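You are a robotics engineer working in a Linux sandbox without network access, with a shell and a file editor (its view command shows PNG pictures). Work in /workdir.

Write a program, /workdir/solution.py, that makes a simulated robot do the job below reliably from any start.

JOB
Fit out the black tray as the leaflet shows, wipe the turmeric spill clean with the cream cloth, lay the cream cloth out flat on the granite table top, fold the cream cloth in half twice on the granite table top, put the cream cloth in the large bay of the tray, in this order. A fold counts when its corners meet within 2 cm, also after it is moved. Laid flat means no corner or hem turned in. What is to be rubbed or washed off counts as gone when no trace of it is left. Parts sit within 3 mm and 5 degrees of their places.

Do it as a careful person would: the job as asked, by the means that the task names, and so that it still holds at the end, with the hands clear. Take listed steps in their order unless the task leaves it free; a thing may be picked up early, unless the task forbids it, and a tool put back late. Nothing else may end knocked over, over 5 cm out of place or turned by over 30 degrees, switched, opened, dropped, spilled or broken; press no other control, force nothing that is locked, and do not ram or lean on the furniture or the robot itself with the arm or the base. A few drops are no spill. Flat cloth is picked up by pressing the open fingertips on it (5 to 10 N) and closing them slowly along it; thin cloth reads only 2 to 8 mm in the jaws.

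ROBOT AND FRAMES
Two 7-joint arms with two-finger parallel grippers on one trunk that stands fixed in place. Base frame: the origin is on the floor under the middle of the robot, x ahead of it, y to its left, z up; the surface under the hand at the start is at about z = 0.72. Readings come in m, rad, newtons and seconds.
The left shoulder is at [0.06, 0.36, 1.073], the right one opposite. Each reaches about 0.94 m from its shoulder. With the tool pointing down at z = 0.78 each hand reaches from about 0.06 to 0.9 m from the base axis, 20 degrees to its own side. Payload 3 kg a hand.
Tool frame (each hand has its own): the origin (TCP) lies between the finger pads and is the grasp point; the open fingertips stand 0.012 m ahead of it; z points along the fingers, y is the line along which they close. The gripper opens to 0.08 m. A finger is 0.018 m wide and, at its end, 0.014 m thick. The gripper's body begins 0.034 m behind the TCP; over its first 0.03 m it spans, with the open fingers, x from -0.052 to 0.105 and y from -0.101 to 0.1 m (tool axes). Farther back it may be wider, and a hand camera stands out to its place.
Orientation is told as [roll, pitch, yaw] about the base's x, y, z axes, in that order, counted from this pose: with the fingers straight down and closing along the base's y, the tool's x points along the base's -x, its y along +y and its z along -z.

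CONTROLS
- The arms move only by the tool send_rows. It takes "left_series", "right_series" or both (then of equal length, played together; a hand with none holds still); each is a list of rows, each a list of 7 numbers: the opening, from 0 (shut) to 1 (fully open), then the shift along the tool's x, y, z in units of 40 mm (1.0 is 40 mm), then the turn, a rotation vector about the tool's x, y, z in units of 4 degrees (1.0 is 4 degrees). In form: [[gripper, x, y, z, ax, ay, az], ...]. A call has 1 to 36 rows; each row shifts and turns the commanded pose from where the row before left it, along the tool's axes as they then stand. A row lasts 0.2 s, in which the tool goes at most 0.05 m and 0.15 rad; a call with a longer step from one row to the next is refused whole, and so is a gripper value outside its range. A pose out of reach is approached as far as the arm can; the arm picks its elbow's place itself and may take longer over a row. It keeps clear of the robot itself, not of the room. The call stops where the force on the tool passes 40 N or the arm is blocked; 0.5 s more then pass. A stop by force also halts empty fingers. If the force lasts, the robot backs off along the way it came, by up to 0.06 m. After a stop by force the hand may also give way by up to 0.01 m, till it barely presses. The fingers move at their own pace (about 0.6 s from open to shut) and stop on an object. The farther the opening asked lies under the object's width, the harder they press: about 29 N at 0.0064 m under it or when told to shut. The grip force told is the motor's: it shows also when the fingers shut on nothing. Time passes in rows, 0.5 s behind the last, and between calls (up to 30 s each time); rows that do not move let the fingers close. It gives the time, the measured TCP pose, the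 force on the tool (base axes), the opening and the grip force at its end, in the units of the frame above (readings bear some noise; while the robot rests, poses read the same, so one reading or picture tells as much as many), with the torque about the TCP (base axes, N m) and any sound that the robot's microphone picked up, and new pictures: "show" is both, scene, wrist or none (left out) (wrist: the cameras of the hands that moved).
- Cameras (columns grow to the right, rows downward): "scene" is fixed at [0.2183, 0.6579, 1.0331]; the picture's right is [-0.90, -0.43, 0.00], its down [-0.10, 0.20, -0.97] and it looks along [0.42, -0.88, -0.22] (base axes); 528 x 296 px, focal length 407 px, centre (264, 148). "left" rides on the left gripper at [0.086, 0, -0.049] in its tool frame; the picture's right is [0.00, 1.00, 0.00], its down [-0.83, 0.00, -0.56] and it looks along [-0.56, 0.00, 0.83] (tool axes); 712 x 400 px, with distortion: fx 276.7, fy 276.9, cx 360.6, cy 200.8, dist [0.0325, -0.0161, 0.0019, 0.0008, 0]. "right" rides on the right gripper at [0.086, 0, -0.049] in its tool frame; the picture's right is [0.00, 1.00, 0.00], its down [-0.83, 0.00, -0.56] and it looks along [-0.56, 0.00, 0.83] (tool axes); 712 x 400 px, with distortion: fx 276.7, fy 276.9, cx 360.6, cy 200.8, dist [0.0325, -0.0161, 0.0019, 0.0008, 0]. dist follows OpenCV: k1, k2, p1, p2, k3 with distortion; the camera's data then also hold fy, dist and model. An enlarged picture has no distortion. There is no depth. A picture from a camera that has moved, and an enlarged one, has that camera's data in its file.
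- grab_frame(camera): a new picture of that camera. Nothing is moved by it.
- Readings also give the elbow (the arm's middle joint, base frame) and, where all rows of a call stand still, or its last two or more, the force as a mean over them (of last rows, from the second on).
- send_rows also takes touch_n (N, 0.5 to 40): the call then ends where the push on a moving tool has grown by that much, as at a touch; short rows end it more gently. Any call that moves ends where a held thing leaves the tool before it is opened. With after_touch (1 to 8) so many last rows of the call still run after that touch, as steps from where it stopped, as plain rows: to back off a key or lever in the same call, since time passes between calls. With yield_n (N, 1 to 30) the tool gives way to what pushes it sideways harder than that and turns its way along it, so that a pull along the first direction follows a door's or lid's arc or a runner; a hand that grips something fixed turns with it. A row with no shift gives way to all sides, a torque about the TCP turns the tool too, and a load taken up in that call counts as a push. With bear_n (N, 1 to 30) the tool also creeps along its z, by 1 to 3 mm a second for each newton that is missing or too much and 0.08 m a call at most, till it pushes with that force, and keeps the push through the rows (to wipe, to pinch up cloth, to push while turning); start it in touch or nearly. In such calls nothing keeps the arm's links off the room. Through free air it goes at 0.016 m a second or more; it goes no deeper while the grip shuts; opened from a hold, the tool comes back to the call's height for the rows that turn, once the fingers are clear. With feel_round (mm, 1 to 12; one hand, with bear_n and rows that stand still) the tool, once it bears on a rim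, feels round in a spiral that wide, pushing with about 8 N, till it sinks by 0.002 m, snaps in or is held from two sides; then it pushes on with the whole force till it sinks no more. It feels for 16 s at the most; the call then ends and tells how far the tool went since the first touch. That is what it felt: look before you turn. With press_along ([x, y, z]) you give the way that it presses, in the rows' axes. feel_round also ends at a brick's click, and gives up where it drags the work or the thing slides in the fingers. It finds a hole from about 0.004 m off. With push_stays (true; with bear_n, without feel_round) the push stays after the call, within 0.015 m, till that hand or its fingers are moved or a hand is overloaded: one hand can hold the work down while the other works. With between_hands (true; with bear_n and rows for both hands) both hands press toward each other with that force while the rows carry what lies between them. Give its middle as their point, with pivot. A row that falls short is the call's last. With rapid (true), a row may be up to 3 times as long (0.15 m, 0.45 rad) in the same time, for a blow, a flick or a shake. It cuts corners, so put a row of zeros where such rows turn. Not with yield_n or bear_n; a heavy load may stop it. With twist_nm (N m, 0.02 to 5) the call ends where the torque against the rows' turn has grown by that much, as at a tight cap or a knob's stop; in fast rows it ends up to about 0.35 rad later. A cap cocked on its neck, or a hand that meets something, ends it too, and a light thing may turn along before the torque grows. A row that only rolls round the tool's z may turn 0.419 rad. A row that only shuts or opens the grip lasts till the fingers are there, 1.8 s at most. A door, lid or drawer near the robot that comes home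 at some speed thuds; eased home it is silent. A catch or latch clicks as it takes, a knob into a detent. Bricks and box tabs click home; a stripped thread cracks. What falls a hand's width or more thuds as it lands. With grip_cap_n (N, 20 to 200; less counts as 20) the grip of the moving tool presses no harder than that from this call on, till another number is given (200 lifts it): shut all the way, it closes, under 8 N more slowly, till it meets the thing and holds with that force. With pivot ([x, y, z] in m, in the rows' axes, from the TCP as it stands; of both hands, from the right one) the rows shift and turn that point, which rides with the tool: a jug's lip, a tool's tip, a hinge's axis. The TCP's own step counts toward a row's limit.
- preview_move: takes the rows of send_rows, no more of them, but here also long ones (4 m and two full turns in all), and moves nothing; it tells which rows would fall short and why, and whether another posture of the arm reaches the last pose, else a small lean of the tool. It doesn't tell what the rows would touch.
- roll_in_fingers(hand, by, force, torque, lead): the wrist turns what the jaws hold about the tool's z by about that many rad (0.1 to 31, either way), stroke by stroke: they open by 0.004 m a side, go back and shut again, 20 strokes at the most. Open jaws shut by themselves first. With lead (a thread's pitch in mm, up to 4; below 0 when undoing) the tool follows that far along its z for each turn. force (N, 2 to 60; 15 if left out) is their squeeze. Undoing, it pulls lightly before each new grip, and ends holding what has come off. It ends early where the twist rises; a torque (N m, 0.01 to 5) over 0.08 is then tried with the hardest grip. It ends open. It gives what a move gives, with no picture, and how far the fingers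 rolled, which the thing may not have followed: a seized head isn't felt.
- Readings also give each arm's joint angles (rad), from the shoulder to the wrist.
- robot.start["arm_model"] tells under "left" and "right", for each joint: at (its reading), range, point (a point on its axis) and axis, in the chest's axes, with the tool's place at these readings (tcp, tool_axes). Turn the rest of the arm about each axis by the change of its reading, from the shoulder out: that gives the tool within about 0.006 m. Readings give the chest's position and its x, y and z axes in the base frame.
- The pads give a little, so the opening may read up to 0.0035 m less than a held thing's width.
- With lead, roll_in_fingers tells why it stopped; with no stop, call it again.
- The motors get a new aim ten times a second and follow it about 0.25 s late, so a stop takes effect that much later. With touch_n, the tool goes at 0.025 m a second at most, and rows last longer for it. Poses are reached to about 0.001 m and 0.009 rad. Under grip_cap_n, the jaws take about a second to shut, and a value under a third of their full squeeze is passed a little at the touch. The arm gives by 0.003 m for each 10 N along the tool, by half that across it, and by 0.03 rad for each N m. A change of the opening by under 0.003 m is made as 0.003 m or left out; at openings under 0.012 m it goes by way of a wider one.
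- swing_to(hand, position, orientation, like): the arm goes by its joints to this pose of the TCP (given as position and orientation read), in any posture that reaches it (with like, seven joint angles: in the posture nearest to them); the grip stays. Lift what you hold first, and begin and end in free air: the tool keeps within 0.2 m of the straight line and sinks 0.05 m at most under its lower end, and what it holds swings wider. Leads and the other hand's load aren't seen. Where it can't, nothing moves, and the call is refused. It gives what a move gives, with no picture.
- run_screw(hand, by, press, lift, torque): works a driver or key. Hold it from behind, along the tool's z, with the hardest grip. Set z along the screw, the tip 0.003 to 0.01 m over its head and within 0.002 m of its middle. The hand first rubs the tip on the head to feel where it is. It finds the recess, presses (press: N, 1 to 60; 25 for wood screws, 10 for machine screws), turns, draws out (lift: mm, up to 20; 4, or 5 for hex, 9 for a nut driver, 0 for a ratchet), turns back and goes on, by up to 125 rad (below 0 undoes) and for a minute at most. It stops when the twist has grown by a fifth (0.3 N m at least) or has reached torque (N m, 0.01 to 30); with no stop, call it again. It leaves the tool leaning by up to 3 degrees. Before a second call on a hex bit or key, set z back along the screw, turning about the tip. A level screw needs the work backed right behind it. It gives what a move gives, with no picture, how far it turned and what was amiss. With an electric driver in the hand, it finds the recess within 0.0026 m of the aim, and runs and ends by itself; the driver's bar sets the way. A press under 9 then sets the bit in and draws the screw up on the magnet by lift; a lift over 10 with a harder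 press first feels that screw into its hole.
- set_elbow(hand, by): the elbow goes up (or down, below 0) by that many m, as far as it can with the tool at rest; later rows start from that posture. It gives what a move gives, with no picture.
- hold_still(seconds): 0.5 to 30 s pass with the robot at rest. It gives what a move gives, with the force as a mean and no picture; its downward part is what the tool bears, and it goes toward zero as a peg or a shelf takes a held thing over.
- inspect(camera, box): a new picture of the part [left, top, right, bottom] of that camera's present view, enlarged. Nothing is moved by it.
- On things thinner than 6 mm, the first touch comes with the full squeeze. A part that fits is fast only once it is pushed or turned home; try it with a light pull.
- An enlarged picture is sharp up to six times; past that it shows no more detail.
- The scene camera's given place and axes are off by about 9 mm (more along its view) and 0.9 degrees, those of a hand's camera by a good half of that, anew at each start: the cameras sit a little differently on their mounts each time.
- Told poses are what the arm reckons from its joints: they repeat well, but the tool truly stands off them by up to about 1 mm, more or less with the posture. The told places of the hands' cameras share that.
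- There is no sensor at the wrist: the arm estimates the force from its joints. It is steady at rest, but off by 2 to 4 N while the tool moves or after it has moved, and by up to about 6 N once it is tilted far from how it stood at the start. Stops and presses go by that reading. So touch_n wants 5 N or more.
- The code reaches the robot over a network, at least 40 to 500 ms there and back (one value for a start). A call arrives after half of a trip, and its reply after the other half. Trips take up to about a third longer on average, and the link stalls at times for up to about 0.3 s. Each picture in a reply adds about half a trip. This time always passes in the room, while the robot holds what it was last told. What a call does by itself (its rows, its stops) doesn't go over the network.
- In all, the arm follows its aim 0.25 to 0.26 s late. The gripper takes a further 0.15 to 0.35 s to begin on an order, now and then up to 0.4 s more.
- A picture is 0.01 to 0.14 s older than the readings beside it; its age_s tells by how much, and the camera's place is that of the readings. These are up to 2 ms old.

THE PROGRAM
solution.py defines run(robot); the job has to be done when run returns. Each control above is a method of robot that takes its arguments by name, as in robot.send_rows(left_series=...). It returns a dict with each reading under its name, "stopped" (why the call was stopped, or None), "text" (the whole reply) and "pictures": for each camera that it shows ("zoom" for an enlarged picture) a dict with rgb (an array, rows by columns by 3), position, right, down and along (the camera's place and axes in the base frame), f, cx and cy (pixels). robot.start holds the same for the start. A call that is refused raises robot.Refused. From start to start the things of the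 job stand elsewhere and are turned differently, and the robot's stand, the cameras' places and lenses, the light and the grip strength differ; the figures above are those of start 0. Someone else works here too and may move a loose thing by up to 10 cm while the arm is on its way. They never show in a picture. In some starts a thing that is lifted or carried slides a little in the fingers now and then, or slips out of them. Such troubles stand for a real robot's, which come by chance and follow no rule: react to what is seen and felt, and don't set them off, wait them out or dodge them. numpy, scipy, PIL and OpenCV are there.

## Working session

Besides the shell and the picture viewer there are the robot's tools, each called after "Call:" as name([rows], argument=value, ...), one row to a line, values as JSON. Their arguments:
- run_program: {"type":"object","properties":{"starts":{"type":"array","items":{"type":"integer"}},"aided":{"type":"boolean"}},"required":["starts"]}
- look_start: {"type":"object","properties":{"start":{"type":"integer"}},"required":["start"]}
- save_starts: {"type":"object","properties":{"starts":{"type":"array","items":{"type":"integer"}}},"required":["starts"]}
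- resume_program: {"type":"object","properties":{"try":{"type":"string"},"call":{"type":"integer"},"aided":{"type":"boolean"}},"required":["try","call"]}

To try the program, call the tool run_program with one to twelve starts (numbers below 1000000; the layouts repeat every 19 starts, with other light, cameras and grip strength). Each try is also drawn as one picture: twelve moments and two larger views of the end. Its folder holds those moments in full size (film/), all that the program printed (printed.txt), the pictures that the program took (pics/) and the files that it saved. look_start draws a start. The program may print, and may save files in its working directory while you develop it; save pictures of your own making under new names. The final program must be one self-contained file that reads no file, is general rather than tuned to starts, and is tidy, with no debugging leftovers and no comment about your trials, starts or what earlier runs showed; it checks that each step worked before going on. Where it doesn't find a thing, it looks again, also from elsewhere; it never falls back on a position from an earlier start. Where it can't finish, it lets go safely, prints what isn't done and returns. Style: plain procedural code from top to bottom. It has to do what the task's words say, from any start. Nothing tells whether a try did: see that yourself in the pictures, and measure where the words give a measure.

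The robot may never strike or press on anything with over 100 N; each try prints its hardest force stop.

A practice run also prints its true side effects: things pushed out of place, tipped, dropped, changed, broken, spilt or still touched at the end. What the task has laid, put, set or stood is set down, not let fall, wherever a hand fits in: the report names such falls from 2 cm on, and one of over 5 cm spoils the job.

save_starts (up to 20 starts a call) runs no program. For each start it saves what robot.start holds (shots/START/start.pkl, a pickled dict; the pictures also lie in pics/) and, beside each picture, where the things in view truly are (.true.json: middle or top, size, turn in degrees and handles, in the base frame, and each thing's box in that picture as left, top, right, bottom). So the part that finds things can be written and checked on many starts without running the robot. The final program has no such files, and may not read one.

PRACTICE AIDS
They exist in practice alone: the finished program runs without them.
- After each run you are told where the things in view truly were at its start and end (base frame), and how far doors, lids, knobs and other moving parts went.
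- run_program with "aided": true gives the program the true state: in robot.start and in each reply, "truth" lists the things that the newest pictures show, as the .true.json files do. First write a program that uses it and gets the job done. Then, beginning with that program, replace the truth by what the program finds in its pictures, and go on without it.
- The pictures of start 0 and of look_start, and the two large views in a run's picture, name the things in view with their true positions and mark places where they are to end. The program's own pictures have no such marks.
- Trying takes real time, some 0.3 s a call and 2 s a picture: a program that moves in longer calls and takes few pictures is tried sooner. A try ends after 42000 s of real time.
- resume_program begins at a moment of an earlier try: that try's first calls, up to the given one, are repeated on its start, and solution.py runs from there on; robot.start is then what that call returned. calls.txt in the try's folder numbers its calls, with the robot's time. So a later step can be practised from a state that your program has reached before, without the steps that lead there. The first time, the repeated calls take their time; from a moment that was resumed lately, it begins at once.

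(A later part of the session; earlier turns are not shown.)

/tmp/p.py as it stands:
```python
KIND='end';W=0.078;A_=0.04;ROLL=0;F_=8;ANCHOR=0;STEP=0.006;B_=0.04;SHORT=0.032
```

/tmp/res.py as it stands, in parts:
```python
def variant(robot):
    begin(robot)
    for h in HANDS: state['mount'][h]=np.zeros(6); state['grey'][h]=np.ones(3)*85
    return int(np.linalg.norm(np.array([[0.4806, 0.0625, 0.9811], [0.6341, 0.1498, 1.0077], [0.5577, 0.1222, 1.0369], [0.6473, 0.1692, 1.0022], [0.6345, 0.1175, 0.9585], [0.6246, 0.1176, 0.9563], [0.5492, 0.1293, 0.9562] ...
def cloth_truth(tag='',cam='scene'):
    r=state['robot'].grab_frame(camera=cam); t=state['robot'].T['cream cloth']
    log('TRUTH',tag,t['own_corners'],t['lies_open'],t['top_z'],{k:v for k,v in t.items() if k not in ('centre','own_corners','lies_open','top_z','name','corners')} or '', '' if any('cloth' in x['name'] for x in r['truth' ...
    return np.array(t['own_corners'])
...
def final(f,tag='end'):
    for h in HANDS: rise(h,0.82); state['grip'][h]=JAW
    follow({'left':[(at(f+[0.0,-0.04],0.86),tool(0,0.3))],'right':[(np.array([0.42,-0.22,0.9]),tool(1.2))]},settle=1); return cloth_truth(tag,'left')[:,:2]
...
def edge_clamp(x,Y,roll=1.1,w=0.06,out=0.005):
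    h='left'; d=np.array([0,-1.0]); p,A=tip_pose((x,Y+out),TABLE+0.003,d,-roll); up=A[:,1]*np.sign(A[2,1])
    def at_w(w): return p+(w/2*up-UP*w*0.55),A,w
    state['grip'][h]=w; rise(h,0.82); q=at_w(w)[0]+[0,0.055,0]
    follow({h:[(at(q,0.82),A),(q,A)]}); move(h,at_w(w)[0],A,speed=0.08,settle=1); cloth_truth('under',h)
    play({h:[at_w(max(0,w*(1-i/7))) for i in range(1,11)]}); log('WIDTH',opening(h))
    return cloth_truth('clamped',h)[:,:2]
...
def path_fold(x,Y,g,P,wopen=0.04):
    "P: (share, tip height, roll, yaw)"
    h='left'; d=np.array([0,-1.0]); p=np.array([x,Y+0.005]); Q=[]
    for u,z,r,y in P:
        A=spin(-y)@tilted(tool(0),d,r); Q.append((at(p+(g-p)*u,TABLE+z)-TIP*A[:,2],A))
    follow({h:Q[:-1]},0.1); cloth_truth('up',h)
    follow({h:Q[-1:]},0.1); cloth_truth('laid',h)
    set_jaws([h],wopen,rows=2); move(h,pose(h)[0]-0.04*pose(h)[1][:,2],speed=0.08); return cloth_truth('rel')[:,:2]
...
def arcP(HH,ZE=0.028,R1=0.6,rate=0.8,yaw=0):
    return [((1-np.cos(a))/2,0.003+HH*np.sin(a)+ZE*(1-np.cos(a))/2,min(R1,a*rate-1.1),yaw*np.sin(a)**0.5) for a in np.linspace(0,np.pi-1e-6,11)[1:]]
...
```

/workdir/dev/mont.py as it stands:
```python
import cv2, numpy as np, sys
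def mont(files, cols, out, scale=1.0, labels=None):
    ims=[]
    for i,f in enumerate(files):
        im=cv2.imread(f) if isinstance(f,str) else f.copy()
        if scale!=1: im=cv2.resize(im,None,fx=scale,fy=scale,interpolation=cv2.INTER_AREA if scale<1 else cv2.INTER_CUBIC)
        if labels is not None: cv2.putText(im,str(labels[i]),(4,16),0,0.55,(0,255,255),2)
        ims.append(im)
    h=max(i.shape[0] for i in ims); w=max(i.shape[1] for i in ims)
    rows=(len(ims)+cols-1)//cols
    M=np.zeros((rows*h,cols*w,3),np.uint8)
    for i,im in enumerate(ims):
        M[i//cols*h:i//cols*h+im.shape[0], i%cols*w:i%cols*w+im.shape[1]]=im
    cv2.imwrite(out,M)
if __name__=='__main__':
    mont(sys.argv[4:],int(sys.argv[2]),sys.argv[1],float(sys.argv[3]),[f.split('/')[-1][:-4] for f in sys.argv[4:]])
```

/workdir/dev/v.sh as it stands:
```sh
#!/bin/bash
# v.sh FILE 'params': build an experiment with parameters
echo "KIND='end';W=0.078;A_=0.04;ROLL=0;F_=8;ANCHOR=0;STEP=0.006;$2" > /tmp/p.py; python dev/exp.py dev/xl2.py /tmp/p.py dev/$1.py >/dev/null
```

```bash
cd /workdir && cat src/20_find.py
```

```text
# ---------------------------------------------------------------- finding rigid things

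# Sizes, how deep the fingertips take each part, and its seat in the tray's frame,
# whose origin lies on the table under the tray's middle and whose x points to the small bay.
PARTS = {
    "rack": {"size": (0.110, 0.052, 0.028), "depth": 0.009, "seat": (0.115, 0.037, 0.004)},
    "tub": {"size": (0.052, 0.052, 0.044), "depth": 0.015, "seat": (0.115, -0.063, 0.004)},
    "scourer": {"size": (0.095, 0.050, 0.020), "depth": 0.014, "seat": (0.115, 0.037, 0.032)},
}
TRAY_SIZE = np.array([0.32, 0.21, 0.026])
LARGE_BAY = np.array([-0.0425, 0.0, 0.004])
PINS = np.array([[0.115, 0.077, 0.015], [0.115, -0.003, 0.015]])
RING, RING_RADIUS = np.array([0.115, -0.063, 0.014]), 0.0308
LEAFLET_HALF, LEAFLET_SLOPE, LEAFLET_DEPTH, LEAFLET_HEIGHT = 0.21, 0.5, 0.195, 0.265

# Hue range in degrees, least saturation, least brightness.
COLOURS = {"rack": (40, 56, 0.45, 0.25), "tub": (66, 100, 0.38, 0.6),
           "scourer": (104, 150, 0.28, 0.12), "red": (335, 368, 0.45, 0.25)}


def hsv_of(rgb):
    return np.moveaxis(cv2.cvtColor(blur(rgb, 0.8), cv2.COLOR_RGB2HSV), 2, 0)


def coloured(rgb, name):
    hue, saturation, value = hsv_of(rgb)
    low, high, least_saturation, least_value = COLOURS[name]
    return ((hue - low) % 360 < high - low) & (saturation > least_saturation) & (value > least_value)


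def frame_on_table(xy, yaw):
    return at(xy, TABLE), spin(yaw)


def placed(frame, points):
    return frame[0] + np.asarray(points) @ frame[1].T


def within(frame, points):
    return (np.asarray(points) - frame[0]) @ frame[1]


def circle(radius, z=0.0, count=48):
    angles = np.arange(count) * 2 * np.pi / count
    return np.c_[radius * np.cos(angles), radius * np.sin(angles), np.full(count, z)]


def standing_box(size, margin=0.0):
    half = np.array(size[:2]) / 2 + margin
    return box_corners((-half[0], -half[1], 0), (half[0], half[1], size[2] + margin))


def find_leaflet(views):
    """The frame at the middle of the leaflet's front edge, with x pointing into it."""
    grid = make_grid((0.87, 0.0), (0.15, 0.6), 0.002)
    edge = np.zeros(grid["shape"], bool)
    for view in views:
        rgb, seen = top_view(view, grid)
        _, saturation, value = hsv_of(rgb)
        white = morph(seen & (value > 1.4) & (saturation < 0.125), cv2.MORPH_CLOSE, 1)
        for patch in blobs(white, 600):
            edge |= patch & (np.cumsum(patch, 0) == 1) & np.roll(seen, 2, 0)
    edge = to_world(grid, np.argwhere(edge.T)[:, ::-1])
    lines = [np.polyfit((a[1], b[1]), (a[0], b[0]), 1)
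             for a in edge[::10] for b in edge[::10] if b[1] - a[1] > 0.1]
    edge = max((edge[abs(np.polyval(line, edge[:, 1]) - edge[:, 0]) < 0.004] for line in lines),
               key=len, default=edge[:0])
    edge = max((edge[abs(edge[:, 1] - y) < LEAFLET_HALF + 0.01] for y in edge[:, 1]),
               key=len, default=edge)
    if len(edge) < 100 or np.ptp(edge[:, 1]) < 1.7 * LEAFLET_HALF:
        return None
    slope, offset = np.polyfit(edge[:, 1], edge[:, 0], 1)
    middle = (edge[0, 1] + edge[-1, 1]) / 2
    return frame_on_table((slope * middle + offset - 0.003, middle), -np.arctan(slope))


def leaflet_shade(view, margin=0.0):
    corners = [(x, side * (LEAFLET_HALF + margin), z) for side in (1, -1) for x, z in
               ((-margin, 0), (LEAFLET_DEPTH + margin, 0),
                (LEAFLET_SLOPE * LEAFLET_HEIGHT - margin, LEAFLET_HEIGHT + margin))]
    corners = placed(state["leaflet"], corners)
    edges = np.concatenate([np.linspace(a, b, 12) for a in corners for b in corners])
    ahead = edges[(edges - view["position"]) @ view["axes"][:, 2] > 0.03]
    return silhouette(view, ahead) if len(ahead) else np.zeros(view["rgb"].shape[:2], bool)


def leaflet_gap(points):
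    """How far each point lies outside the leaflet and its stand."""
    x, y, z = np.moveaxis(within(state["leaflet"], points), -1, 0)
    front = (LEAFLET_SLOPE * z - x) / np.hypot(1, LEAFLET_SLOPE)
    return np.max([front, abs(y) - LEAFLET_HALF - 0.005, z - LEAFLET_HEIGHT], axis=0)


def box_gap(frame, size, points):
    """How far each point lies outside a box that stands on a frame."""
    half = np.array(size) / 2
    return (abs(within(frame, points) - half * UP) - half).max(-1)


def brightness(view, points):
    rgb, seen = sample(view, np.asarray(points)[None])
    return np.where(seen[0], rgb[0].mean(1), np.nan)


def find_tray(view):
    """The tray's frame, roughly, from its dark outline and the light ring in its small bay."""
    grid = make_grid((0.62, -0.15), (0.38, 0.65), 0.002)
    rgb, seen = top_view(view, grid, TABLE + 0.018)
    _, saturation, value = hsv_of(rgb)
    dark = ndimage.binary_fill_holes(morph(seen & (value < 0.62) & (saturation < 0.3),
                                           cv2.MORPH_CLOSE, 2))
    for patch in blobs(morph(dark, cv2.MORPH_OPEN, 12), 10000):
        centre, sides, angle = cv2.minAreaRect(np.argwhere(patch).astype(np.float32))
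        if np.abs(np.sort(sides)[::-1] * grid["step"] - TRAY_SIZE[:2]).max() > 0.045:
            continue
        yaw = np.radians(angle + (90 if sides[0] < sides[1] else 0))
        frames = [frame_on_table(to_world(grid, centre), yaw + turn) for turn in (0, np.pi)]
        disc = np.vstack([circle(radius) for radius in np.arange(0.01, 0.034, 0.002)])
        ridges = {**view, "rgb": cv2.morphologyEx(view["rgb"], cv2.MORPH_TOPHAT, np.ones((7, 7)))}
        return max(frames, key=lambda f: np.nansum(brightness(ridges, placed(f, RING + disc)) ** 2))
    return None


def refine_tray(view, tray):
    """The tray's frame from a close view of its pins and ring."""
    grid = make_grid(placed(tray, PINS[1]), 0.15, 0.0005)
    rgb, seen = top_view(view, grid, TABLE + PINS[0, 2])
    grey = np.log(np.clip(rgb.mean(2), 0.25, 1.0))
    radii = np.hypot(*(np.indices((151, 151)) - 75)) * grid["step"]

    def contrast(light, dark):
        kernel = light / light.sum() - dark / dark.sum()
        return np.where(seen, cv2.filter2D(grey, -1, kernel.astype(np.float32)), -1)

    def peak(score, near, radius):
        close = np.linalg.norm(grid_points(grid) - near[:2], axis=2) < radius
        best = score[close].max()
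        top = blobs(close & (score > 0.9 * best)) if best > 0.15 else []
        return to_world(grid, np.argwhere(top[0]).mean(0)) if top else None

    ring_score = contrast(abs(radii - RING_RADIUS + 0.001) < 0.001,
                          abs(radii - RING_RADIUS - 0.001) < 0.001)
    pin_score = contrast(radii < 0.0035, abs(radii - 0.0055) < 0.0015)
    ring = peak(ring_score, placed(tray, RING), 0.025)
    if ring is None:
        return None
    shift = at(ring - placed(tray, RING)[:2], 0)
    pins = [peak(pin_score, placed(tray, pin) + shift, 0.012) for pin in PINS]
    if any(pin is None for pin in pins):
        return None
    found = np.array(pins + [cast(view, project(view, at(ring, TABLE + PINS[0, 2])),
                                  TABLE + RING[2])[0, :2]])
    model = np.vstack([PINS, RING])
    yaw = heading(found[0] - found[2]) - np.pi / 2
    origins = found - (model @ spin(yaw).T)[:, :2]
    log("tray", origins, np.degrees(yaw))
    if np.abs(origins - origins.mean(0)).max() > 0.002:
        return None
    return frame_on_table(origins.mean(0), yaw)


def tray_in_place(view, tray):
    """Whether the tray's rim, seen from above it, still runs where its frame says."""
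    steps = []
    for along, out in ((0, 1), (1, 0)):
        for side in (1, -1):
            rim = np.tile(TRAY_SIZE * [side / 2, side / 2, 1], (40, 1))
            rim[:, along] = np.linspace(-1, 1, 40) * (TRAY_SIZE[along] / 2 - 0.025)
            across = 0.0035 * side * np.eye(3)[out]
            step = (brightness(view, placed(tray, rim + across))
                    - brightness(view, placed(tray, rim - across)))
            steps.append(step[np.isfinite(step)])
    log("rim", [(len(s), np.round(np.median(s), 2)) for s in steps if len(s)])
    return all(np.median(step) > 0.12 for step in steps if len(step) >= 10)


def part_model(name, view, frame):
    """Points whose outline is that of the part's coloured patch."""
    if name == "rack":
        return standing_box(PARTS[name]["size"])
    if name == "scourer":
        round_off = 0.004
        core = standing_box(np.array(PARTS[name]["size"]) - 2 * round_off) + round_off * UP
        ball = [unit(step - 1) for step in np.indices((3, 3, 3)).reshape(3, -1).T]
        return (core[:, None] + round_off * np.array(ball)).reshape(-1, 3)
    # The soap lies a little under the tub's rim, which hides its near side.
    radius, rim, soap = 0.023, PARTS[name]["size"][2], 0.040
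    eye = within(frame, view["position"])
    visible = []
    for level, other in ((rim, soap), (soap, rim)):
        points = circle(radius, level, 72)
        crossing = eye + (points - eye) * (other - eye[2]) / (level - eye[2])
        visible.append(points[np.linalg.norm(crossing[:, :2], axis=1) <= radius])
    return np.vstack(visible)


def fit_outline(view, patch, name, frame, freedom):
    """Shift and turn a frame, by about `freedom` at most, till the part covers the patch."""
    ways = circle(1.0, count=72)[:, :2]
    pixels = np.argwhere(patch & ~morph(patch, cv2.MORPH_ERODE, 1) | patch & border(patch))[:, ::-1]
    spans = pixels @ ways.T
    outermost = pixels[spans.argmax(0)]
    hidden = morph(~view["clear"] | border(patch), cv2.MORPH_DILATE, 3)
    cut = hidden[outermost[:, 1], outermost[:, 0]]
    top = PARTS[name]["size"][2] * UP
    model = part_model(name, view, frame)
    spread = np.r_[freedom, 0.5]

    def moved(change):
        axes = frame[1] @ Rotation.from_rotvec(change[3:6]).as_matrix()
        return placed(frame, top + change[:3]) - axes @ top, axes

    def misfit(change):
        gap = (project(view, placed(moved(change), model)) @ ways.T).max(0) + change[6] - spans.max(0)
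        return np.r_[np.where(cut, np.minimum(gap, 0), gap), change / spread]

    fit = least_squares(misfit, np.zeros(7), x_scale=spread, loss="soft_l1",
                        bounds=(-4 * spread, 4 * spread))
    result = moved(fit.x)
    metres_per_pixel = np.linalg.norm(result[0] - view["position"]) / view["matrix"][0, 0]
    return result, float(np.sqrt(np.mean(fit.fun[:72] ** 2)) * metres_per_pixel), cut.mean()


def border(image):
    return np.pad(np.zeros(np.array(image.shape[:2]) - 2, bool), 1, constant_values=True)


def part_patches(view, name):
    mask = morph(coloured(view["rgb"], name) & view["clear"], cv2.MORPH_CLOSE, 2)
    return blobs(morph(mask, cv2.MORPH_OPEN, 1), 120)


def find_part(view, name, level=TABLE):
    """The frame under a part that stands upright on about the given level."""
    size = PARTS[name]["size"]
    best, least = None, 0.004
    for patch in part_patches(view, name)[:4]:
        pixels = np.argwhere(patch)[:, ::-1]
        points = cast(view, pixels, level + size[2])[:, :2]
        centre, sides, angle = cv2.minAreaRect(points.astype(np.float32))
        if leaflet_shade(view)[patch].all() and within(state["leaflet"], at(centre, 0))[0] > -0.02:
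            continue
        frame = at(centre, level), spin(np.radians(angle + (90 if sides[0] < sides[1] else 0)))
        frame, error, cut = fit_outline(view, patch, name, frame,
                                        (0.03, 0.03, 1e-5, 1e-4, 1e-4, 1e-4 if name == "tub" else 0.3))
        log("  part", name, frame[0], round(np.degrees(heading(frame[1][:, 0])), 1), round(error * 1000, 2), round(cut, 2))
        if error < least and cut < 0.35:
            best, least = frame, error
    return best
```

```bash
cd /workdir && cat src/30_parts.py src/90_run.py; cat dev/exp.py dev/x12.py dev/y10.py; cat dev/r.sh dev/s.sh dev/g.sh dev/gaps.py
```

```text
# ---------------------------------------------------------------- looking round

def rest_pose(hand):
    return np.array([0.36, 0.38 * SIDE[hand], TABLE + 0.3]), tool()


def park(*hands):
    away = [hand for hand in hands if np.linalg.norm(pose(hand)[0] - rest_pose(hand)[0]) > 0.02]
    for hand in away:
        rise(hand, TRAVEL)
    if away:
        follow({hand: [rest_pose(hand)] for hand in away})


def look_from(hand, position, axes):
    """Bring a hand's camera somewhere, keeping high on the way, and take a picture."""
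    rise(hand, min(position[2], TRAVEL))
    move(hand, position, axes, settle=1)
    return look(hand)


def survey():
    """Views over the whole table, taken one by one for as long as more are asked for."""
    for hand, x, y, lean in (("right", 0.46, -0.2, -0.15), ("left", 0.46, 0.2, -0.15),
                             ("right", 0.5, -0.05, 0.4), ("right", 0.6, -0.35, 0.2),
                             ("left", 0.55, 0.3, 0.4)):
        park(OTHER[hand])
        yield look_from(hand, (x, y, TABLE + 0.32), tool(0, lean))


def calibrate():
    """Learn how each hand camera sits from views of the granite, and find the leaflet."""
    stations = (((0.60, 0.20, 0.28), 0.0, 0.45), ((0.58, 0.36, 0.18), 1.5, 0.0),
                ((0.42, 0.19, 0.18), 2.7, 0.0), ((0.36, 0.36, 0.18), 0.5, 0.0),
                ((0.46, 0.20, 0.32), 0.0, -0.15))
    pictures = {hand: [] for hand in HANDS}
    for (x, y, height), inward, lean in stations:
        follow({hand: [(np.array([x, y * SIDE[hand], TABLE + height]),
                        tool(-inward * SIDE[hand], lean))] for hand in HANDS},
               settle=2, show="wrist")
        for hand in HANDS:
            pictures[hand].insert(0, state["reading"]["pictures"][hand])
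    views = []
    for hand in HANDS:
        state["mount"][hand], state["grey"][hand] = fit_mount(pictures[hand], (0.5, 0.22 * SIDE[hand]))
        log("mount", state["mount"][hand], state["grey"][hand])
        views.append(hand_view(hand, pictures[hand][0]))
    more = survey()
    while (leaflet := find_leaflet(views)) is None:
        views.append(next(more, None))
        if views[-1] is None:
            raise RuntimeError("the leaflet was not found")
    state["leaflet"] = leaflet
    log("leaflet", leaflet[0])
    for view in views:
        note_things(view)


def note_things(view):
    """Remember where a view shows the parts that are still loose, and an unknown tray."""
    for name in PARTS:
        if name not in state["seated"]:
            state["parts"][name] = find_part(view, name) or state["parts"].get(name)
    if state["tray"] is None:
        state["tray"] = find_tray(view)


def locate_tray():
    """Measure the tray from close above its small bay; search for it if it is not there."""
    views = survey()
    park("left")
    while True:
        tray = state["tray"]
        if tray is not None:
            over = placed(tray, (0.135, 0.005, 0.12))
            view = look_from("right", over, tool(easy_yaw("right", over, heading(tray[1][:, 0]))))
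            state["tray"] = refine_tray(view, tray)
            if state["tray"] is not None:
                return
        view = next(views, None)
        if view is None:
            raise RuntimeError("the tray was not found")
        note_things(view)


def locate_part(name):
    """Where a part was last seen; it is searched for if that is not known."""
    views = survey()
    while state["parts"].get(name) is None:
        view = next(views, None)
        if view is None:
            raise RuntimeError(f"the {name} was not found standing upright")
        note_things(view)
    return state["parts"][name]


# ---------------------------------------------------------------- fitting out the tray

def hand_outline(width):
    """Points on the outside of a hand with its jaws so far apart, in tool axes."""
    fingers = [(x, side * (width / 2 + y), z) for x in (-0.009, 0, 0.009) for side in (1, -1)
               for y, z in ((0, TIP), (0.014, TIP), (0.016, -0.01), (0.027, -0.028))]
    body = [(x, y, -0.035) for x in (-0.03, 0.03) for y in np.linspace(-0.101, 0.101, 9)]
    camera = [(0.105, y, -0.035) for y in (-0.025, 0.025)]
    return np.array(fingers + body + camera)


def plan_grasp(name, frame):
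    """The plainest grasp that is in reach and clear of the part's neighbours."""
    size, depth = PARTS[name]["size"], PARTS[name]["depth"]
    top = placed(frame, size[2] * UP)
    yaws = heading(frame[1][:, 0]) + np.arange(0, 2 * np.pi, np.pi / (12 if name == "tub" else 1))
    options = []
    for lean, roll in ((0, 0), (0.25, 0), (-0.25, 0), (0.5, 0), (-0.5, 0),
                       (0, 0.15), (0, -0.15), (0, 0.3), (0, -0.3)):
        for hand in HANDS:
            for yaw in yaws:
                axes = tool(yaw, lean) @ Rotation.from_euler("x", roll).as_matrix()
                direct = hand == "right" and lean == roll == 0
                sunk = depth if direct else min(0.014 + 0.02 * abs(roll), size[2] - 0.045 * abs(roll))
                position = top + (TIP - sunk) * UP
                if not all(reachable(hand, position + lift * UP, axes) for lift in (0, 0.07)):
                    continue
                for width in (size[1] + 0.018, size[1] + 0.008):
                    points = placed((position, axes), hand_outline(width))
                    gap = min([leaflet_gap(points).min()]
                              + [box_gap(other, PARTS[n]["size"], points).min()
                                 for n, other in state["parts"].items() if n != name and other])
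                    cost = (2 * (not direct) + 2 * abs(lean) + 8 * abs(roll) - 10 * width
                            + 0.2 * abs(wrist_twist(hand, position, yaw))
                            + 2000 * max(0, 0.004 - gap))
                    options.append({"cost": cost, "hand": hand, "position": position, "axes": axes,
                                    "width": width, "direct": direct, "roll": roll, "gap": gap})
    best = min(options, key=lambda option: option["cost"], default=None)
    if best is None or best["gap"] < -0.008:
        raise RuntimeError(f"the {name} lies where no hand can take it")
    return best


def pick_part(name):
    """Take hold of a part. Gives the grasp, or None where the part was not as expected."""
    frame = locate_part(name)
    for _ in range(4):
        grasp = plan_grasp(name, frame)
        hand = grasp["hand"]
        log("grasp", name, {k: v for k, v in grasp.items() if k != "axes"}, tool_yaw(grasp["axes"]))
        park(OTHER[hand])
        state["grip"][hand] = JAW
        over = grasp["position"] + 0.06 * UP
        if np.linalg.norm(pose(hand)[0] - over) > 0.05:
            rise(hand, TRAVEL)
            move(hand, at(over, TRAVEL), grasp["axes"])
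        view = look_from(hand, over, grasp["axes"])
        state["parts"][name] = None
        note_things(view)
        before, frame = frame, state["parts"][name]
        if frame is None:
            return None
        turn = 0 if name == "tub" else wrap(heading(frame[1][:, 0]) - heading(before[1][:, 0]), np.pi)
        if np.linalg.norm(frame[0] - before[0]) < 0.012 and abs(turn) < 0.15:
            break
    else:
        return None
    position, axes = grasp["position"] + frame[0] - before[0], spin(turn) @ grasp["axes"]
    state["grip"][hand] = grasp["width"]
    move(hand, position + 0.028 * UP, axes, settle=1)
    move(hand, position, axes, speed=0.03, touch_n=10)
    landed = pose(hand)[0][2] < position[2] + 0.004
    if landed:
        set_jaws([hand], 0.0, rows=1, grip_cap_n=25)
        state["reading"] = state["robot"].hold_still(seconds=0.5)
    state["parts"][name] = None
    if not (landed and holds_part(hand, name)):
        let_go(hand)
        return None
    position, axes = pose(hand)
    upright = axes.T @ spin(tool_yaw(axes))
    upright = Rotation.from_euler("x", grasp["roll"]).as_matrix() @ upright
    top = within((position, axes), placed(frame, PARTS[name]["size"][2] * UP)) * [1, 0, 1]
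    return {**grasp, "held": (top - upright[:, 2] * PARTS[name]["size"][2], upright)}


def holds_part(hand, name):
    return -0.014 < opening(hand) - PARTS[name]["size"][1] < 0.005


def let_go(hand, width=JAW):
    set_jaws([hand], width, rows=1)
    move(hand, pose(hand)[0] + 0.03 * UP, speed=0.08)


def measure_hold(hand, name, held, view):
    """How a part sits in the fingers now, as a frame in tool axes; None if it is not there."""
    hand_frame = pose(hand)
    frame = placed(hand_frame, held[0]), hand_frame[1] @ held[1]
    near = silhouette(view, placed(frame, standing_box(PARTS[name]["size"])))
    patches = [patch for patch in part_patches(view, name) if near[patch].mean() > 0.5]
    if not patches or not holds_part(hand, name):
        return None
    freedom = (0.006, 0.001, 0.004, 0.005, 0.08, 1e-4 if name == "tub" else 0.01)
    for _ in range(2):
        frame, error, cut = fit_outline(view, np.any(patches, axis=0), name, frame, freedom)
    now = within(hand_frame, frame[0]), hand_frame[1].T @ frame[1]
    log("hold", name, held[0], now[0], Rotation.from_matrix(held[1].T @ now[1]).as_rotvec(), error, cut)
    return now if error < 0.0015 else held


def hand_pose_for(frame, held):
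    """The pose of the hand that brings a held part to a frame."""
    axes = frame[1] @ held[1].T
    return frame[0] - axes @ held[0], axes


def carry(hand, name, held, goal):
    """Carry a part low over the table and round the leaflet, to just above a frame."""
    position, axes = pose(hand)
    start = placed((position, axes), held[0])
    lane = min(start[0], goal[0][0], state["leaflet"][0][0] - 0.11)
    route = np.array([start, (lane, start[1], 0), (lane, goal[0][1], 0), goal[0]])
    height = TABLE + 0.044
    tub = state["parts"].get("tub")
    if name != "tub":
        way = np.concatenate([np.linspace(a, b, 20) for a, b in zip(route, route[1:])])
        if tub is None or np.linalg.norm((way - tub[0])[:, :2], axis=1).min() < 0.095:
            height = TABLE + 0.06
    turns = [axes @ held[1]] * 2 + [goal[1]] * 2
    poses = [hand_pose_for((at(point, height), turn), held) for point, turn in zip(route, turns)]
    move(hand, *poses[0], speed=0.08)
    return holds_part(hand, name) and follow({hand: poses[1:]}, speed=0.15, settle=1)


def lower_part(hand, held, goal, clearance):
    """Lower a held part onto a frame till it touches; gives the height at which it stands."""
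    position, axes = hand_pose_for(goal, held)
    for _ in range(2):
        move(hand, position + clearance * UP, axes, speed=0.08, settle=2)
    move(hand, position - 0.002 * UP, axes, speed=0.01, touch_n=7)
    return pose(hand)[0][2] - position[2]


def free_spot(hand):
    """A frame on bare granite where both hands reach well."""
    grid = make_grid((0.5, 0.0), (0.22, 0.25), 0.004)
    points = np.dstack([grid_points(grid), np.full(grid["shape"], TABLE)])
    free = state["bare"].copy()
    for name, frame in state["parts"].items():
        if frame is not None:
            free &= box_gap(frame, PARTS[name]["size"], points) > 0.005
    room = ndimage.distance_transform_edt(np.pad(free, 1))[1:-1, 1:-1] * grid["step"]
    cost = np.linalg.norm(points[..., :2] - (0.55, 0.0), axis=2) + 10 * np.maximum(0, 0.085 - room)
    return frame_on_table(points.reshape(-1, 3)[cost.argmin()], 0.0)


def map_bare_granite():
    grid = make_grid((0.5, 0.0), (0.22, 0.25), 0.004)
    park("left")
    rgb, seen = top_view(look_from("right", (0.36, 0.0, TABLE + 0.32), tool(0, 0.1)), grid)
    _, saturation, value = hsv_of(rgb)
    state["bare"] = seen & ~morph((saturation > 0.1) | (value < 0.6), cv2.MORPH_OPEN, 1)


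def seat_of(name):
    return placed(state["tray"], PARTS[name]["seat"]), state["tray"][1] @ spin(np.pi / 2)


def press_home(name):
    """Push a part down with the fingertips on its top."""
    seat = seat_of(name)
    top = placed(seat, PARTS[name]["size"][2] * UP)
    set_jaws(["right"], 0.034, rows=1)
    move("right", top + (TIP + 0.013) * UP, speed=0.08)
    move("right", top + (TIP - 0.003) * UP, speed=0.015, touch_n=6)
    log("press", pose("right")[0][2] - TIP - top[2])
    if pose("right")[0][2] - TIP - top[2] < 0.007:
        play({"right": [pose("right")] * 8}, bear_n=28)
    log("press", pose("right")[0][2] - TIP - top[2])
    move("right", top + 0.04 * UP, speed=0.08)


def part_is_seated(name):
    """Look at a part from above its seat and measure how it sits."""
    seat = seat_of(name)
    over = placed(seat, (PARTS[name]["size"][2] + 0.07) * UP)
    state["grip"]["right"] = JAW
    view = look_from("right", over, tool(easy_yaw("right", over, heading(seat[1][:, 0]))))
    frame = find_part(view, name, seat[0][2])
    if frame is None:
        return False
    turn = 0 if name == "tub" else wrap(heading(frame[1][:, 0]) - heading(seat[1][:, 0]), np.pi)
    log("seated", name, frame[0] - seat[0], np.degrees(turn), tray_in_place(view, state["tray"]))
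    return np.linalg.norm(frame[0] - seat[0]) < 0.0022 and abs(turn) < np.radians(3)


def seat_part(name, held):
    """Bring the part in the right hand to its seat and let go of it there."""
    seat = seat_of(name)
    if abs(wrist_twist("right", seat[0], heading(seat[1][:, 0]))) > np.pi / 2:
        seat = seat[0], seat[1] @ spin(np.pi)
    if carry("right", name, held, seat):
        view = look("right")
        log(tray_in_place(view, state["tray"]))
        held = measure_hold("right", name, held, view)
    else:
        held = None
    if held is None:
        let_go("right")
        return False
    standing = lower_part("right", held, seat, 0.006 if name == "scourer" else 0.016)
    log("standing", standing)
    if standing > 0.007:
        play({"right": [pose("right")] * 4}, bear_n=10, feel_round=4)
    let_go("right", PARTS[name]["size"][1] + 0.01)
    if name != "scourer":
        press_home(name)
    return part_is_seated(name)


def relay_part(name, grasp):
    """Set a part down where the right hand can take it squarely."""
    hand, spot = grasp["hand"], free_spot(grasp["hand"])
    if carry(hand, name, grasp["held"], spot):
        lower_part(hand, grasp["held"], spot, 0.012)
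        state["parts"][name] = spot
    let_go(hand)


def fit_out_tray():
    locate_tray()
    for name in PARTS:
        for _ in range(8):
            if not plan_grasp(name, locate_part(name))["direct"]:
                map_bare_granite()
            grasp = pick_part(name)
            if grasp is None:
                continue
            if not grasp["direct"]:
                relay_part(name, grasp)
            elif seat_part(name, grasp["held"]):
                state["seated"].add(name)
                state["parts"][name] = seat_of(name)
                break
        else:
            raise RuntimeError(f"the {name} would not sit in its place")


def begin(robot):
    state.clear()
    state.update(robot=robot, reading=robot.start, grip={hand: JAW for hand in HANDS},
                 mount={}, grey={}, tray=None, parts={}, seated=set())


def run(robot):
    begin(robot)
    calibrate()
    fit_out_tray()
    park(*HANDS)
    dump_state()
# exp.py EXP.py...: development build for cloth-only experiments; variant = index of the start in 38,57,...
import sys,pickle,subprocess
K=[pickle.load(open(f'shots/{19*k}/start.pkl','rb'))['left_position'] for k in range(2,14)]
open('/tmp/res.py','w').write('''

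def variant(robot):
    begin(robot)
    for h in HANDS: state['mount'][h]=np.zeros(6); state['grey'][h]=np.ones(3)*85
    return int(np.linalg.norm(np.array(%r)-robot.start['left_position'],axis=1).argmin())
def cloth_truth(tag='',cam='scene'):
    r=state['robot'].grab_frame(camera=cam); t=state['robot'].T['cream cloth']
    log('TRUTH',tag,t['own_corners'],t['lies_open'],t['top_z'],{k:v for k,v in t.items() if k not in ('centre','own_corners','lies_open','top_z','name','corners')} or '', '' if any('cloth' in x['name'] for x in r['truth']) else 'STALE')
    return np.array(t['own_corners'])
'''%[list(map(float,k)) for k in K]+''.join(open(f).read() for f in sys.argv[1:]))
subprocess.run(['dev/build.sh','/tmp/res.py'])
def run(robot):
    v=variant(robot); h='left'; R=('right',)
    c=cloth_truth()[:,:2]
    m=(c[1]+c[3])/2; n=left_of(c[3]-m); d=unit(m+n-c[0])
    sweep(h,np.array([0.525,0.19]),d,0.16)
    c=cloth_truth('opened')[:,:2]; move('right',(0.42,-0.1,0.85),tool(1.2))
    w=[0.04,0.046][v%2]
    if not two(*corners2(c[0],c[1],w/2+0.002),w=w): return
    c=stretch(zend=0.755,wopen=0.08)
    if robot.T['cream cloth']['lies_open']<0.8: return
    e=unit(c[3]-c[2]); d=-left_of(e)
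    smooth(*[c[j]+0.353*unit(c[i]-c[j]) for i,j in ((0,3),(1,2))],0.736,0.1); c=cloth_truth('smooth')[:,:2]
    w=[0.04,0.046][v//2%2]; a=w/2+[0.002,-0.003][v%2]
    if not two(*corners2(c[3],c[2],a),w=w): return
    c=cloth_truth('pinched')[:,:2]
    if not foldover((c[0]+c[1])/2,heading(c[0]-c[1])-np.pi/2,a+w/2-0.004,0.11,tag='1'): return
    c=cloth_truth('rel1')[:,:2]; smooth(c[0],c[1],0.737,0.09); c=topshot(0.13,'fold1',0.58)
    slide(h,c.mean(0)-[0.08,0],np.array([0.56,0.15]),np.pi/2+0.05,0.07); c=cloth_truth('turned')[:,:2]
    w=[0.045,0.06][v//6]; F=[6,10,16][v%3]; a=w/2+0.003
    n,f=(c[1]+c[2])/2,(c[0]+c[3])/2
    if n[0]>f[0]: n,f=f,n
    d=unit(f-n); e=left_of(d)
    if not two(*corners2(n,n-0.165*e,a,0.02),w=w,F=F): return
    c=cloth_truth('pinched')[:,:2]; f=c[np.argsort(c[:,0])[2:]].mean(0)
    if not foldover(f-0.0825*e,heading(d),a+w/2-0.004,0.08,zend=0.757,tag='2'): return
    cloth_truth('rel2'); smooth(f,f-0.15*e,0.741,0.08)
    c=topshot(0.13,'fold2',0.58); move('left',(0.45,0.45,0.95),tool(0)); h='right'; k=v//2%3
    if k==0:
        m=f-0.08*e-0.06*d; A=tool(heading(d)+np.pi/2)
        if pinch({h:(m,A)},0.07,10)<0.001: return
        follow({h:[(at(m,0.84),A),(at(m-[0.08,0.05],0.84),A)]},0.1,settle=2); cloth_truth('hung3',h); unpinch(h,0.07)
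    elif k==1:
        m=f-0.04*e-0.04*d; g=heading(d+e); A=tool(g+np.pi/2)
        if pinch({h:(m,A)},0.05,10)<0.001: return
        cloth_truth('pinched3',h); drape(R,(0.58,0.13),g,0.15,'3',zend=0.755,lean=0)
    else:
        m=f-0.06*e-0.035*d; g=heading(d); A=tool(g+np.pi/2)
        if pinch({h:(m,A)},0.05,10)<0.001: return
        cloth_truth('pinched3',h); drape(R,(0.6,0.1),g,0.1,'3',zend=0.755,lean=0)
    move(h,(0.52,0.08,0.92),tool(0,0.3),settle=1); cloth_truth('stowed',h)
def run(robot):
    variant(robot); h='left'; Y=0.53
    put_strip(0.45,Y+0.022,np.pi/2); c=fold_two(Y,B_,SHORT); final(c[0]+[0.06,0.1])
    down('right',np.array([0.66,-0.287]),tool(0),0.737,0.04); move('right',(0.43,-0.287,0.737),speed=0.1); rise('right',0.82); move('right',(0.5,-0.3,0.85))
    slide(h,c[0]+[0.088,0.06],np.array([0.5,0.1]),np.pi/2,0.06); move(h,(0.45,0.4,0.9),tool(0))
    slide('right',np.array([0.5,0.1]),np.array([0.52,-0.15]),np.pi/2,0.06)
    slide('right',np.array([0.52,-0.15]),np.array([0.6025,-0.25]),0,0.06)
    move('right',(0.57,-0.27,0.92),tool(0,0.3),settle=1); c=cloth_truth('ready','right')[:,:2]
    stow(np.array([0.6025,c[0,1]-0.135]),0.056,0.04,0.739)
#!/bin/bash
# r.sh: summary of the newest resumed run
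d=$(ls -d runs/* | tail -1); r=${d#runs/}; echo $r; python dev/tr.py ${r%%_*} ${r#*start} . | tail -n +2; grep -E "WIDTH|stopped in|reach|Error|NOTE" $d/log.txt | sed 's/.*stopped in/stopped in/; s/; the commanded.*//' | sed "s,.*out of reach.*,REACH," | cut -c1-140
#!/bin/bash
# s.sh PATTERN: short summary of the newest resumed run
dev/r.sh | grep -E "_start|$1|WIDTH|stopped|REACH|Error"
#!/bin/bash
# g.sh RUN PATTERN [width]
for d in $(ls -d runs/$1_* | sort -t t -k3 -n); do echo "== ${d#*start}"; grep -E "$2" $d/log.txt | sed "s/send_//; s/{'box.*}//" | cut -c1-${3:-150}; done
# gaps.py RUN [pattern]: corner gaps in mm at each logged truth
import sys,glob,re,json,numpy as np
pat=sys.argv[2] if len(sys.argv)>2 else '.'
vec=len(sys.argv)>3
f=lambda v:'(%.0f,%.0f)'%tuple(v[:2]) if vec else '%.0f'%np.linalg.norm(v)
for d in sorted(glob.glob(f'runs/{sys.argv[1]}_*'),key=lambda d:int(d.split('start')[1])):
    out=[]
    for l in open(d+'/log.txt'):
        m=re.match(r'TRUTH (\w*) (\[\[.*?\]\]) (\S+)',l)
        if l.startswith('WIDTH') and not vec: out.append('w'+'/'.join('%.1f'%(1000*float(x)) for x in l.split()[1:]))
        if 'stopped in' in l: out.append('STOP:'+l.split('hand): ')[-1][4:20])
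        if 'out of reach' in l: out.append('REACH')
        if m and re.search(pat,m[1]):
            c=np.array(json.loads(m[2]))*1000; D=np.linalg.norm(c[:,None]-c,axis=2)
            out.append(m[1]+' '+(('%.0f'%D.max()+(''.join(f(x-c.mean(0)) for x in c) if vec else '')) if D.max()<150 else f(c[0]-c[1])+','+f(c[3]-c[2]) if D[0,1]+D[2,3]<200 else f(c[0]-c[3])+','+f(c[1]-c[2]) if D[0,3]+D[1,2]<200 else m[3]))
    print(d.split('start')[1],'|'.join(out))
```

```bash
cd /workdir && grep -nE "TRUTH|WIDTH|NOTE" -B1 runs/045_start209/log.txt | grep -E "grab_frame|TRUTH|WIDTH|NOTE" | cut -c1-190; head -5 runs/045_start209/calls.txt; wc -l runs/045_start209/calls.txt; cat dev/tr.py dev/last.py dev/tail.py dev/some.py dev/h.py
```

```text
2-  #2 grab_frame scene
3:TRUTH start [[0.724, 0.273, 0.725], [0.745, 0.003, 0.723], [0.388, -0.028, 0.721], [0.371, 0.25, 0.721]] 0.99 0.733  
9-  #8 grab_frame scene
10:TRUTH turned [[0.362, 0.344, 0.725], [0.633, 0.349, 0.722], [0.645, -0.007, 0.721], [0.367, -0.008, 0.721]] 0.98 0.733  
16-  #14 grab_frame scene
17:TRUTH flat [[0.42, 0.324, 0.725], [0.691, 0.329, 0.723], [0.698, -0.03, 0.721], [0.42, -0.024, 0.721]] 1.0 0.733  
22:WIDTH 0.0028 0.0025
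23-  #19 grab_frame scene
24:TRUTH pinched [[0.437, 0.325, 0.721], [0.674, 0.331, 0.722], [0.682, -0.027, 0.721], [0.437, -0.02, 0.721]] 0.95 0.738  
26-  #21 grab_frame left
27:TRUTH up1 [[0.496, 0.326, 0.793], [0.674, 0.331, 0.722], [0.683, -0.027, 0.721], [0.499, -0.022, 0.793]] 0.73 0.81  
29-  #23 grab_frame left
30:TRUTH laid1 [[0.636, 0.326, 0.739], [0.678, 0.33, 0.721], [0.683, -0.027, 0.721], [0.644, -0.02, 0.74]] 0.53 0.756  
34-  #27 grab_frame left
35:TRUTH rel1 [[0.675, 0.329, 0.739], [0.678, 0.331, 0.721], [0.684, -0.027, 0.721], [0.676, -0.018, 0.737]] 0.53 0.739  
41-  #33 grab_frame left
42:TRUTH fold1 [[0.688, 0.328, 0.733], [0.684, 0.329, 0.721], [0.683, -0.027, 0.721], [0.68, -0.018, 0.733]] 0.53 0.737  
43-  #34 grab_frame scene
44:TRUTH strip [[0.688, 0.328, 0.733], [0.684, 0.329, 0.721], [0.683, -0.027, 0.721], [0.68, -0.018, 0.733]] 0.53 0.737  
45:NOTE L 0.3510288449686151
51-  #40 grab_frame scene
52:TRUTH strip [[0.477, 0.157, 0.733], [0.481, 0.156, 0.721], [0.463, 0.512, 0.721], [0.467, 0.504, 0.734]] 0.53 0.738  
58-  #46 grab_frame scene
59:TRUTH strip [[0.469, 0.2, 0.733], [0.472, 0.199, 0.721], [0.47, 0.548, 0.705], [0.472, 0.549, 0.728]] 0.52 0.738  
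60-  #47 grab_frame scene
61:TRUTH put [[0.469, 0.2, 0.733], [0.472, 0.199, 0.721], [0.47, 0.548, 0.705], [0.472, 0.549, 0.728]] 0.52 0.738  
65-  #51 grab_frame left
66:TRUTH under [[0.469, 0.2, 0.733], [0.472, 0.199, 0.721], [0.47, 0.548, 0.705], [0.472, 0.549, 0.728]] 0.52 0.738  
68:WIDTH 0.0045
69-  #53 grab_frame left
70:TRUTH clamped [[0.468, 0.204, 0.733], [0.472, 0.203, 0.721], [0.474, 0.561, 0.73], [0.475, 0.551, 0.744]] 0.53 0.744  
72-  #55 grab_frame left
73:TRUTH up [[0.469, 0.203, 0.733], [0.472, 0.203, 0.721], [0.473, 0.23, 0.812], [0.479, 0.218, 0.793]] 0.26 0.816  
75-  #57 grab_frame left
76:TRUTH laid [[0.469, 0.202, 0.733], [0.472, 0.203, 0.721], [0.473, 0.221, 0.773], [0.479, 0.211, 0.754]] 0.26 0.777  
79-  #60 grab_frame scene
80:TRUTH rel [[0.467, 0.202, 0.723], [0.472, 0.203, 0.721], [0.476, 0.199, 0.727], [0.476, 0.203, 0.724]] 0.27 0.764  
83-  #63 grab_frame left
84:TRUTH end [[0.467, 0.202, 0.723], [0.472, 0.203, 0.721], [0.476, 0.199, 0.727], [0.476, 0.203, 0.724]] 0.27 0.764  
1 0.1 s grab_frame
2 2.7 s send_rows
3 4.3 s send_rows
4 6.3 s send_rows
5 7.3 s send_rows
84 runs/045_start209/calls.txt
# tr.py RUN starts pattern: compact truths in mm (z above table)
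import sys,re,json,numpy as np
for s in sys.argv[2].split(','):
    print('==',s)
    for l in open(f'runs/{sys.argv[1]}_start{s}/log.txt'):
        m=re.match(r'TRUTH (\w*) (\[\[.*?\]\]) (\S+) (\S+)',l)
        if m and re.search(sys.argv[3],m[1]): print(m[1],' '.join('%d,%d,%d'%tuple(np.round(np.array(c)*1000-[0,0,720])) for c in json.loads(m[2])),m[3],round(float(m[4])*1000-720))
# last.py RUN cam idx[,idx..] cols W [x0 y0 x1 y1]: the same picture(s) of every start of a run
import sys,glob,cv2,os; sys.path.insert(0,'dev')
from mont import mont
a=sys.argv
ims=[];L=[]
for d in sorted(glob.glob(f'runs/{a[1]}_*'),key=lambda d:int(d.split('start')[1])):
    fs=sorted(glob.glob(f'{d}/pics/*_{a[2]}*.png'),key=lambda f:int(os.path.basename(f).split('_')[0]))
    for i in a[3].split(','):
        if not -len(fs)<=int(i)<len(fs): continue
        im=cv2.imread(fs[int(i)])
        if a[2][0]!='s': im=im[::-1,::-1]
        if len(a)>6: x0,y0,x1,y1=map(int,a[6:10]); im=im[y0:y1,x0:x1]
        W=int(a[5]); ims.append(cv2.resize(im,(W,W*im.shape[0]//im.shape[1]),interpolation=cv2.INTER_AREA)); L.append(d.split('start')[1]+':'+i)
mont(ims,int(a[4]),'view/a.png',1,L)
# tail.py RUNS n cols W [crop]: the last n hand pictures of resumed runs
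import sys,glob,cv2,os; sys.path.insert(0,'dev')
from mont import mont
a=sys.argv; ims=[];L=[]
for r in a[1].split(','):
  fs=sorted(glob.glob(f'runs/{r}_*/pics/*_left*.png')+glob.glob(f'runs/{r}_*/pics/*_right*.png'),key=lambda f:int(os.path.basename(f).split('_')[0]))
  for f in fs[-int(a[2]):]:
    im=cv2.imread(f)[::-1,::-1]
    x0,y0,x1,y1=map(int,a[5:9]) if len(a)>5 else (150,0,560,300); im=im[y0:y1,x0:x1]
    W=int(a[4]); ims.append(cv2.resize(im,(W,W*im.shape[0]//im.shape[1]),interpolation=cv2.INTER_AREA)); L.append(r+' '+os.path.basename(f)[:5])
mont(ims,int(a[3]),'view/a.png',1,L)
# some.py RUN starts cam idx cols W [crop]
import sys,glob,cv2,os; sys.path.insert(0,'dev')
from mont import mont
a=sys.argv; ims=[];L=[]
for s in a[2].split(','):
    d=f'runs/{a[1]}_start{s}'
    fs=sorted(glob.glob(f'{d}/pics/*_{a[3]}*.png'),key=lambda f:int(os.path.basename(f).split('_')[0]))
    for i in a[4].split(','):
        if not -len(fs)<=int(i)<len(fs): continue
        im=cv2.imread(fs[int(i)])
        if a[3][0]!='s': im=im[::-1,::-1]
        if len(a)>7: x0,y0,x1,y1=map(int,a[7:11]); im=im[y0:y1,x0:x1]
        W=int(a[6]); ims.append(cv2.resize(im,(W,W*im.shape[0]//im.shape[1]),interpolation=cv2.INTER_AREA)); L.append(s+':'+i)
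mont(ims,int(a[5]),'view/a.png',1,L)
import sys,glob,pickle; sys.path.insert(0,'dev')
from mont import mont
from load import *
for f in sorted(glob.glob('src/*.py')): exec(compile(open(f).read(),f,'exec'))
np.set_printoptions(precision=4,suppress=True,linewidth=200)
log=print
CAL=pickle.load(open('dev/cal004.pkl','rb'))
def getview(C,cal,k,h='right'):
    v=make_view(C[k][2]['pictures'][h],*cal[h])
    j=k
    while 'time' not in C[j][2]: j-=1
    state['reading']=C[j][2]
    v['clear']=~finger_shade(v,h)
    return v
def show(rgb,g=80): return np.ascontiguousarray(np.clip(rgb*g,0,255).astype(np.uint8)[::-1,::-1,::-1])
```

```bash
cd /workdir && cat > dev/y14.py <<'E'
def run(robot):
    variant(robot); h='left'; Y=0.53
    c=cloth_truth('put')[:,:2]; x=c[2,0]+B_; c=edge_clamp(x,Y); f=(c[0]+c[1])/2
    c=path_fold(x,Y,f+[B_,SHORT],arcP(**K),0.025); final(c[0]+[0.05,0.12])
E
dev/v.sh y14 'B_=0.052;SHORT=0.032;K=dict(HH=0.12,rate=0.9,R1=0.75,yaw=0.25)'
```

```text
(no output)
```

Call:
resume_program(try="045_start209", call=46, aided=true)

```text
start 209: the program ran to its end; ended at 107 s after 18 calls; force stops 0; side effects: none; picture: runs/046_start209/film.png
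truly, at the start (base frame, m): yellow rack middle [0.742, -0.272, 0.734], turned -100.0 degrees; white soap tub middle [0.706, -0.069, 0.742], turned -57.0 degrees; green scourer middle [0.601, -0.287, 0.73], turned 88.0 degrees; cream cloth middle [0.582, 0.195, 0.725], its own corners [[0.594, 0.227, 0.725], [0.382, 0.143, 0.724], [0.515, 0.233, 0.722], [0.785, 0.244, 0.721]], 57% lying open; turmeric spill middle [0.59, -0.15, 0.72], turned -90.0 degrees; granite table top top [0.65, -0.15, 0.72], turned -90.0 degrees; large bay of the tray top [0.603, -0.485, 0.724], turned -90.0 degrees; black tray middle [0.645, -0.485, 0.733], turned -90.0 degrees
truly, at the end (base frame, m): yellow rack middle [0.742, -0.272, 0.734], turned -100.0 degrees; white soap tub middle [0.706, -0.069, 0.742], turned -57.0 degrees; green scourer middle [0.601, -0.287, 0.73], turned 88.0 degrees; cream cloth middle [0.616, 0.149, 0.723], its own corners [[0.675, 0.329, 0.739], [0.678, 0.331, 0.721], [0.684, -0.027, 0.721], [0.676, -0.018, 0.737]], 53% lying open; turmeric spill middle [0.59, -0.15, 0.72], turned -90.0 degrees; granite table top top [0.65, -0.15, 0.72], turned -90.0 degrees; large bay of the tray top [0.603, -0.485, 0.724], turned -90.0 degrees; black tray middle [0.645, -0.485, 0.733], turned -90.0 degrees
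```

```bash
cd /workdir && dev/s.sh 'clamped|up|laid|end'; r=$(ls runs | tail -1); python dev/tail.py ${r%%_*} 4 4 330 100 0 610 400
```

```text
046_start209
clamped 675,329,19 678,331,1 684,-27,1 676,-18,17 0.53 19
up 675,329,19 678,331,1 684,-27,1 676,-18,17 0.53 19
laid 675,329,19 678,331,1 684,-27,1 676,-18,17 0.53 19
end 675,329,19 678,331,1 684,-27,1 676,-18,17 0.53 19
REACH
REACH
WIDTH 0.051
```

View /workdir/view/a.png

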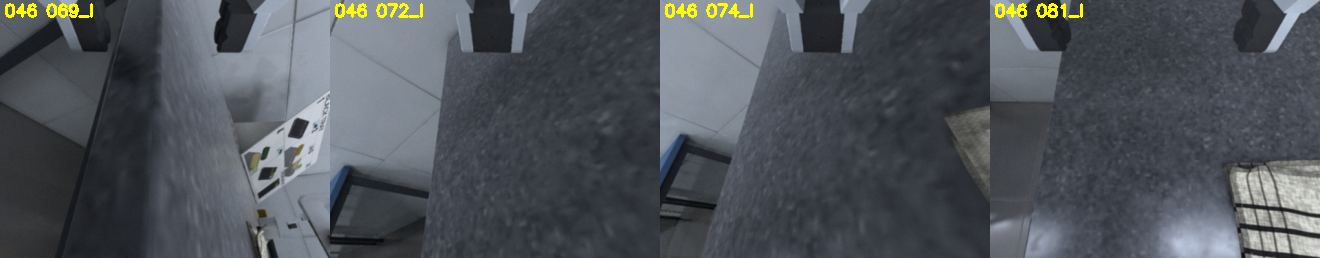

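Call:
resume_program(try="045_start209", call=67, aided=true)

```text
start 209: the program ran to its end; ended at 137 s after 17 calls; force stops 0; side effects: none; picture: runs/047_start209/film.png
truly, at the start (base frame, m): yellow rack middle [0.742, -0.272, 0.734], turned -100.0 degrees; white soap tub middle [0.706, -0.069, 0.742], turned -57.0 degrees; green scourer middle [0.601, -0.287, 0.73], turned 88.0 degrees; cream cloth middle [0.582, 0.195, 0.725], its own corners [[0.594, 0.227, 0.725], [0.382, 0.143, 0.724], [0.515, 0.233, 0.722], [0.785, 0.244, 0.721]], 57% lying open; turmeric spill middle [0.59, -0.15, 0.72], turned -90.0 degrees; granite table top top [0.65, -0.15, 0.72], turned -90.0 degrees; large bay of the tray top [0.603, -0.485, 0.724], turned -90.0 degrees; black tray middle [0.645, -0.485, 0.733], turned -90.0 degrees
truly, at the end (base frame, m): yellow rack middle [0.742, -0.272, 0.734], turned -100.0 degrees; white soap tub middle [0.706, -0.069, 0.742], turned -57.0 degrees; green scourer middle [0.601, -0.287, 0.73], turned 88.0 degrees; cream cloth middle [0.535, 0.285, 0.727], its own corners [[0.467, 0.204, 0.724], [0.473, 0.204, 0.721], [0.477, 0.192, 0.724], [0.479, 0.195, 0.723]], 26% lying open; turmeric spill middle [0.59, -0.15, 0.72], turned -90.0 degrees; granite table top top [0.65, -0.15, 0.72], turned -90.0 degrees; large bay of the tray top [0.603, -0.485, 0.724], turned -90.0 degrees; black tray middle [0.645, -0.485, 0.733], turned -90.0 degrees
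```

```bash
cd /workdir && cat > dev/t.sh <<'E'
#!/bin/bash
dev/s.sh "$1"; r=$(ls runs | tail -1); python dev/tail.py ${r%%_*} ${2:-3} ${2:-3} ${3:-330} 100 0 610 400; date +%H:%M
E
chmod +x dev/t.sh; dev/t.sh 'clamped|up|laid|end'
```

```text
047_start209
clamped 469,203,13 473,202,1 474,561,-1 479,544,33 0.53 33
up 472,204,16 473,204,1 474,217,67 492,211,55 0.25 91
laid 468,204,8 473,204,1 478,203,32 492,200,22 0.25 56
end 467,204,4 473,204,1 477,192,4 479,195,3 0.26 38
WIDTH 0.0028
16:10
```

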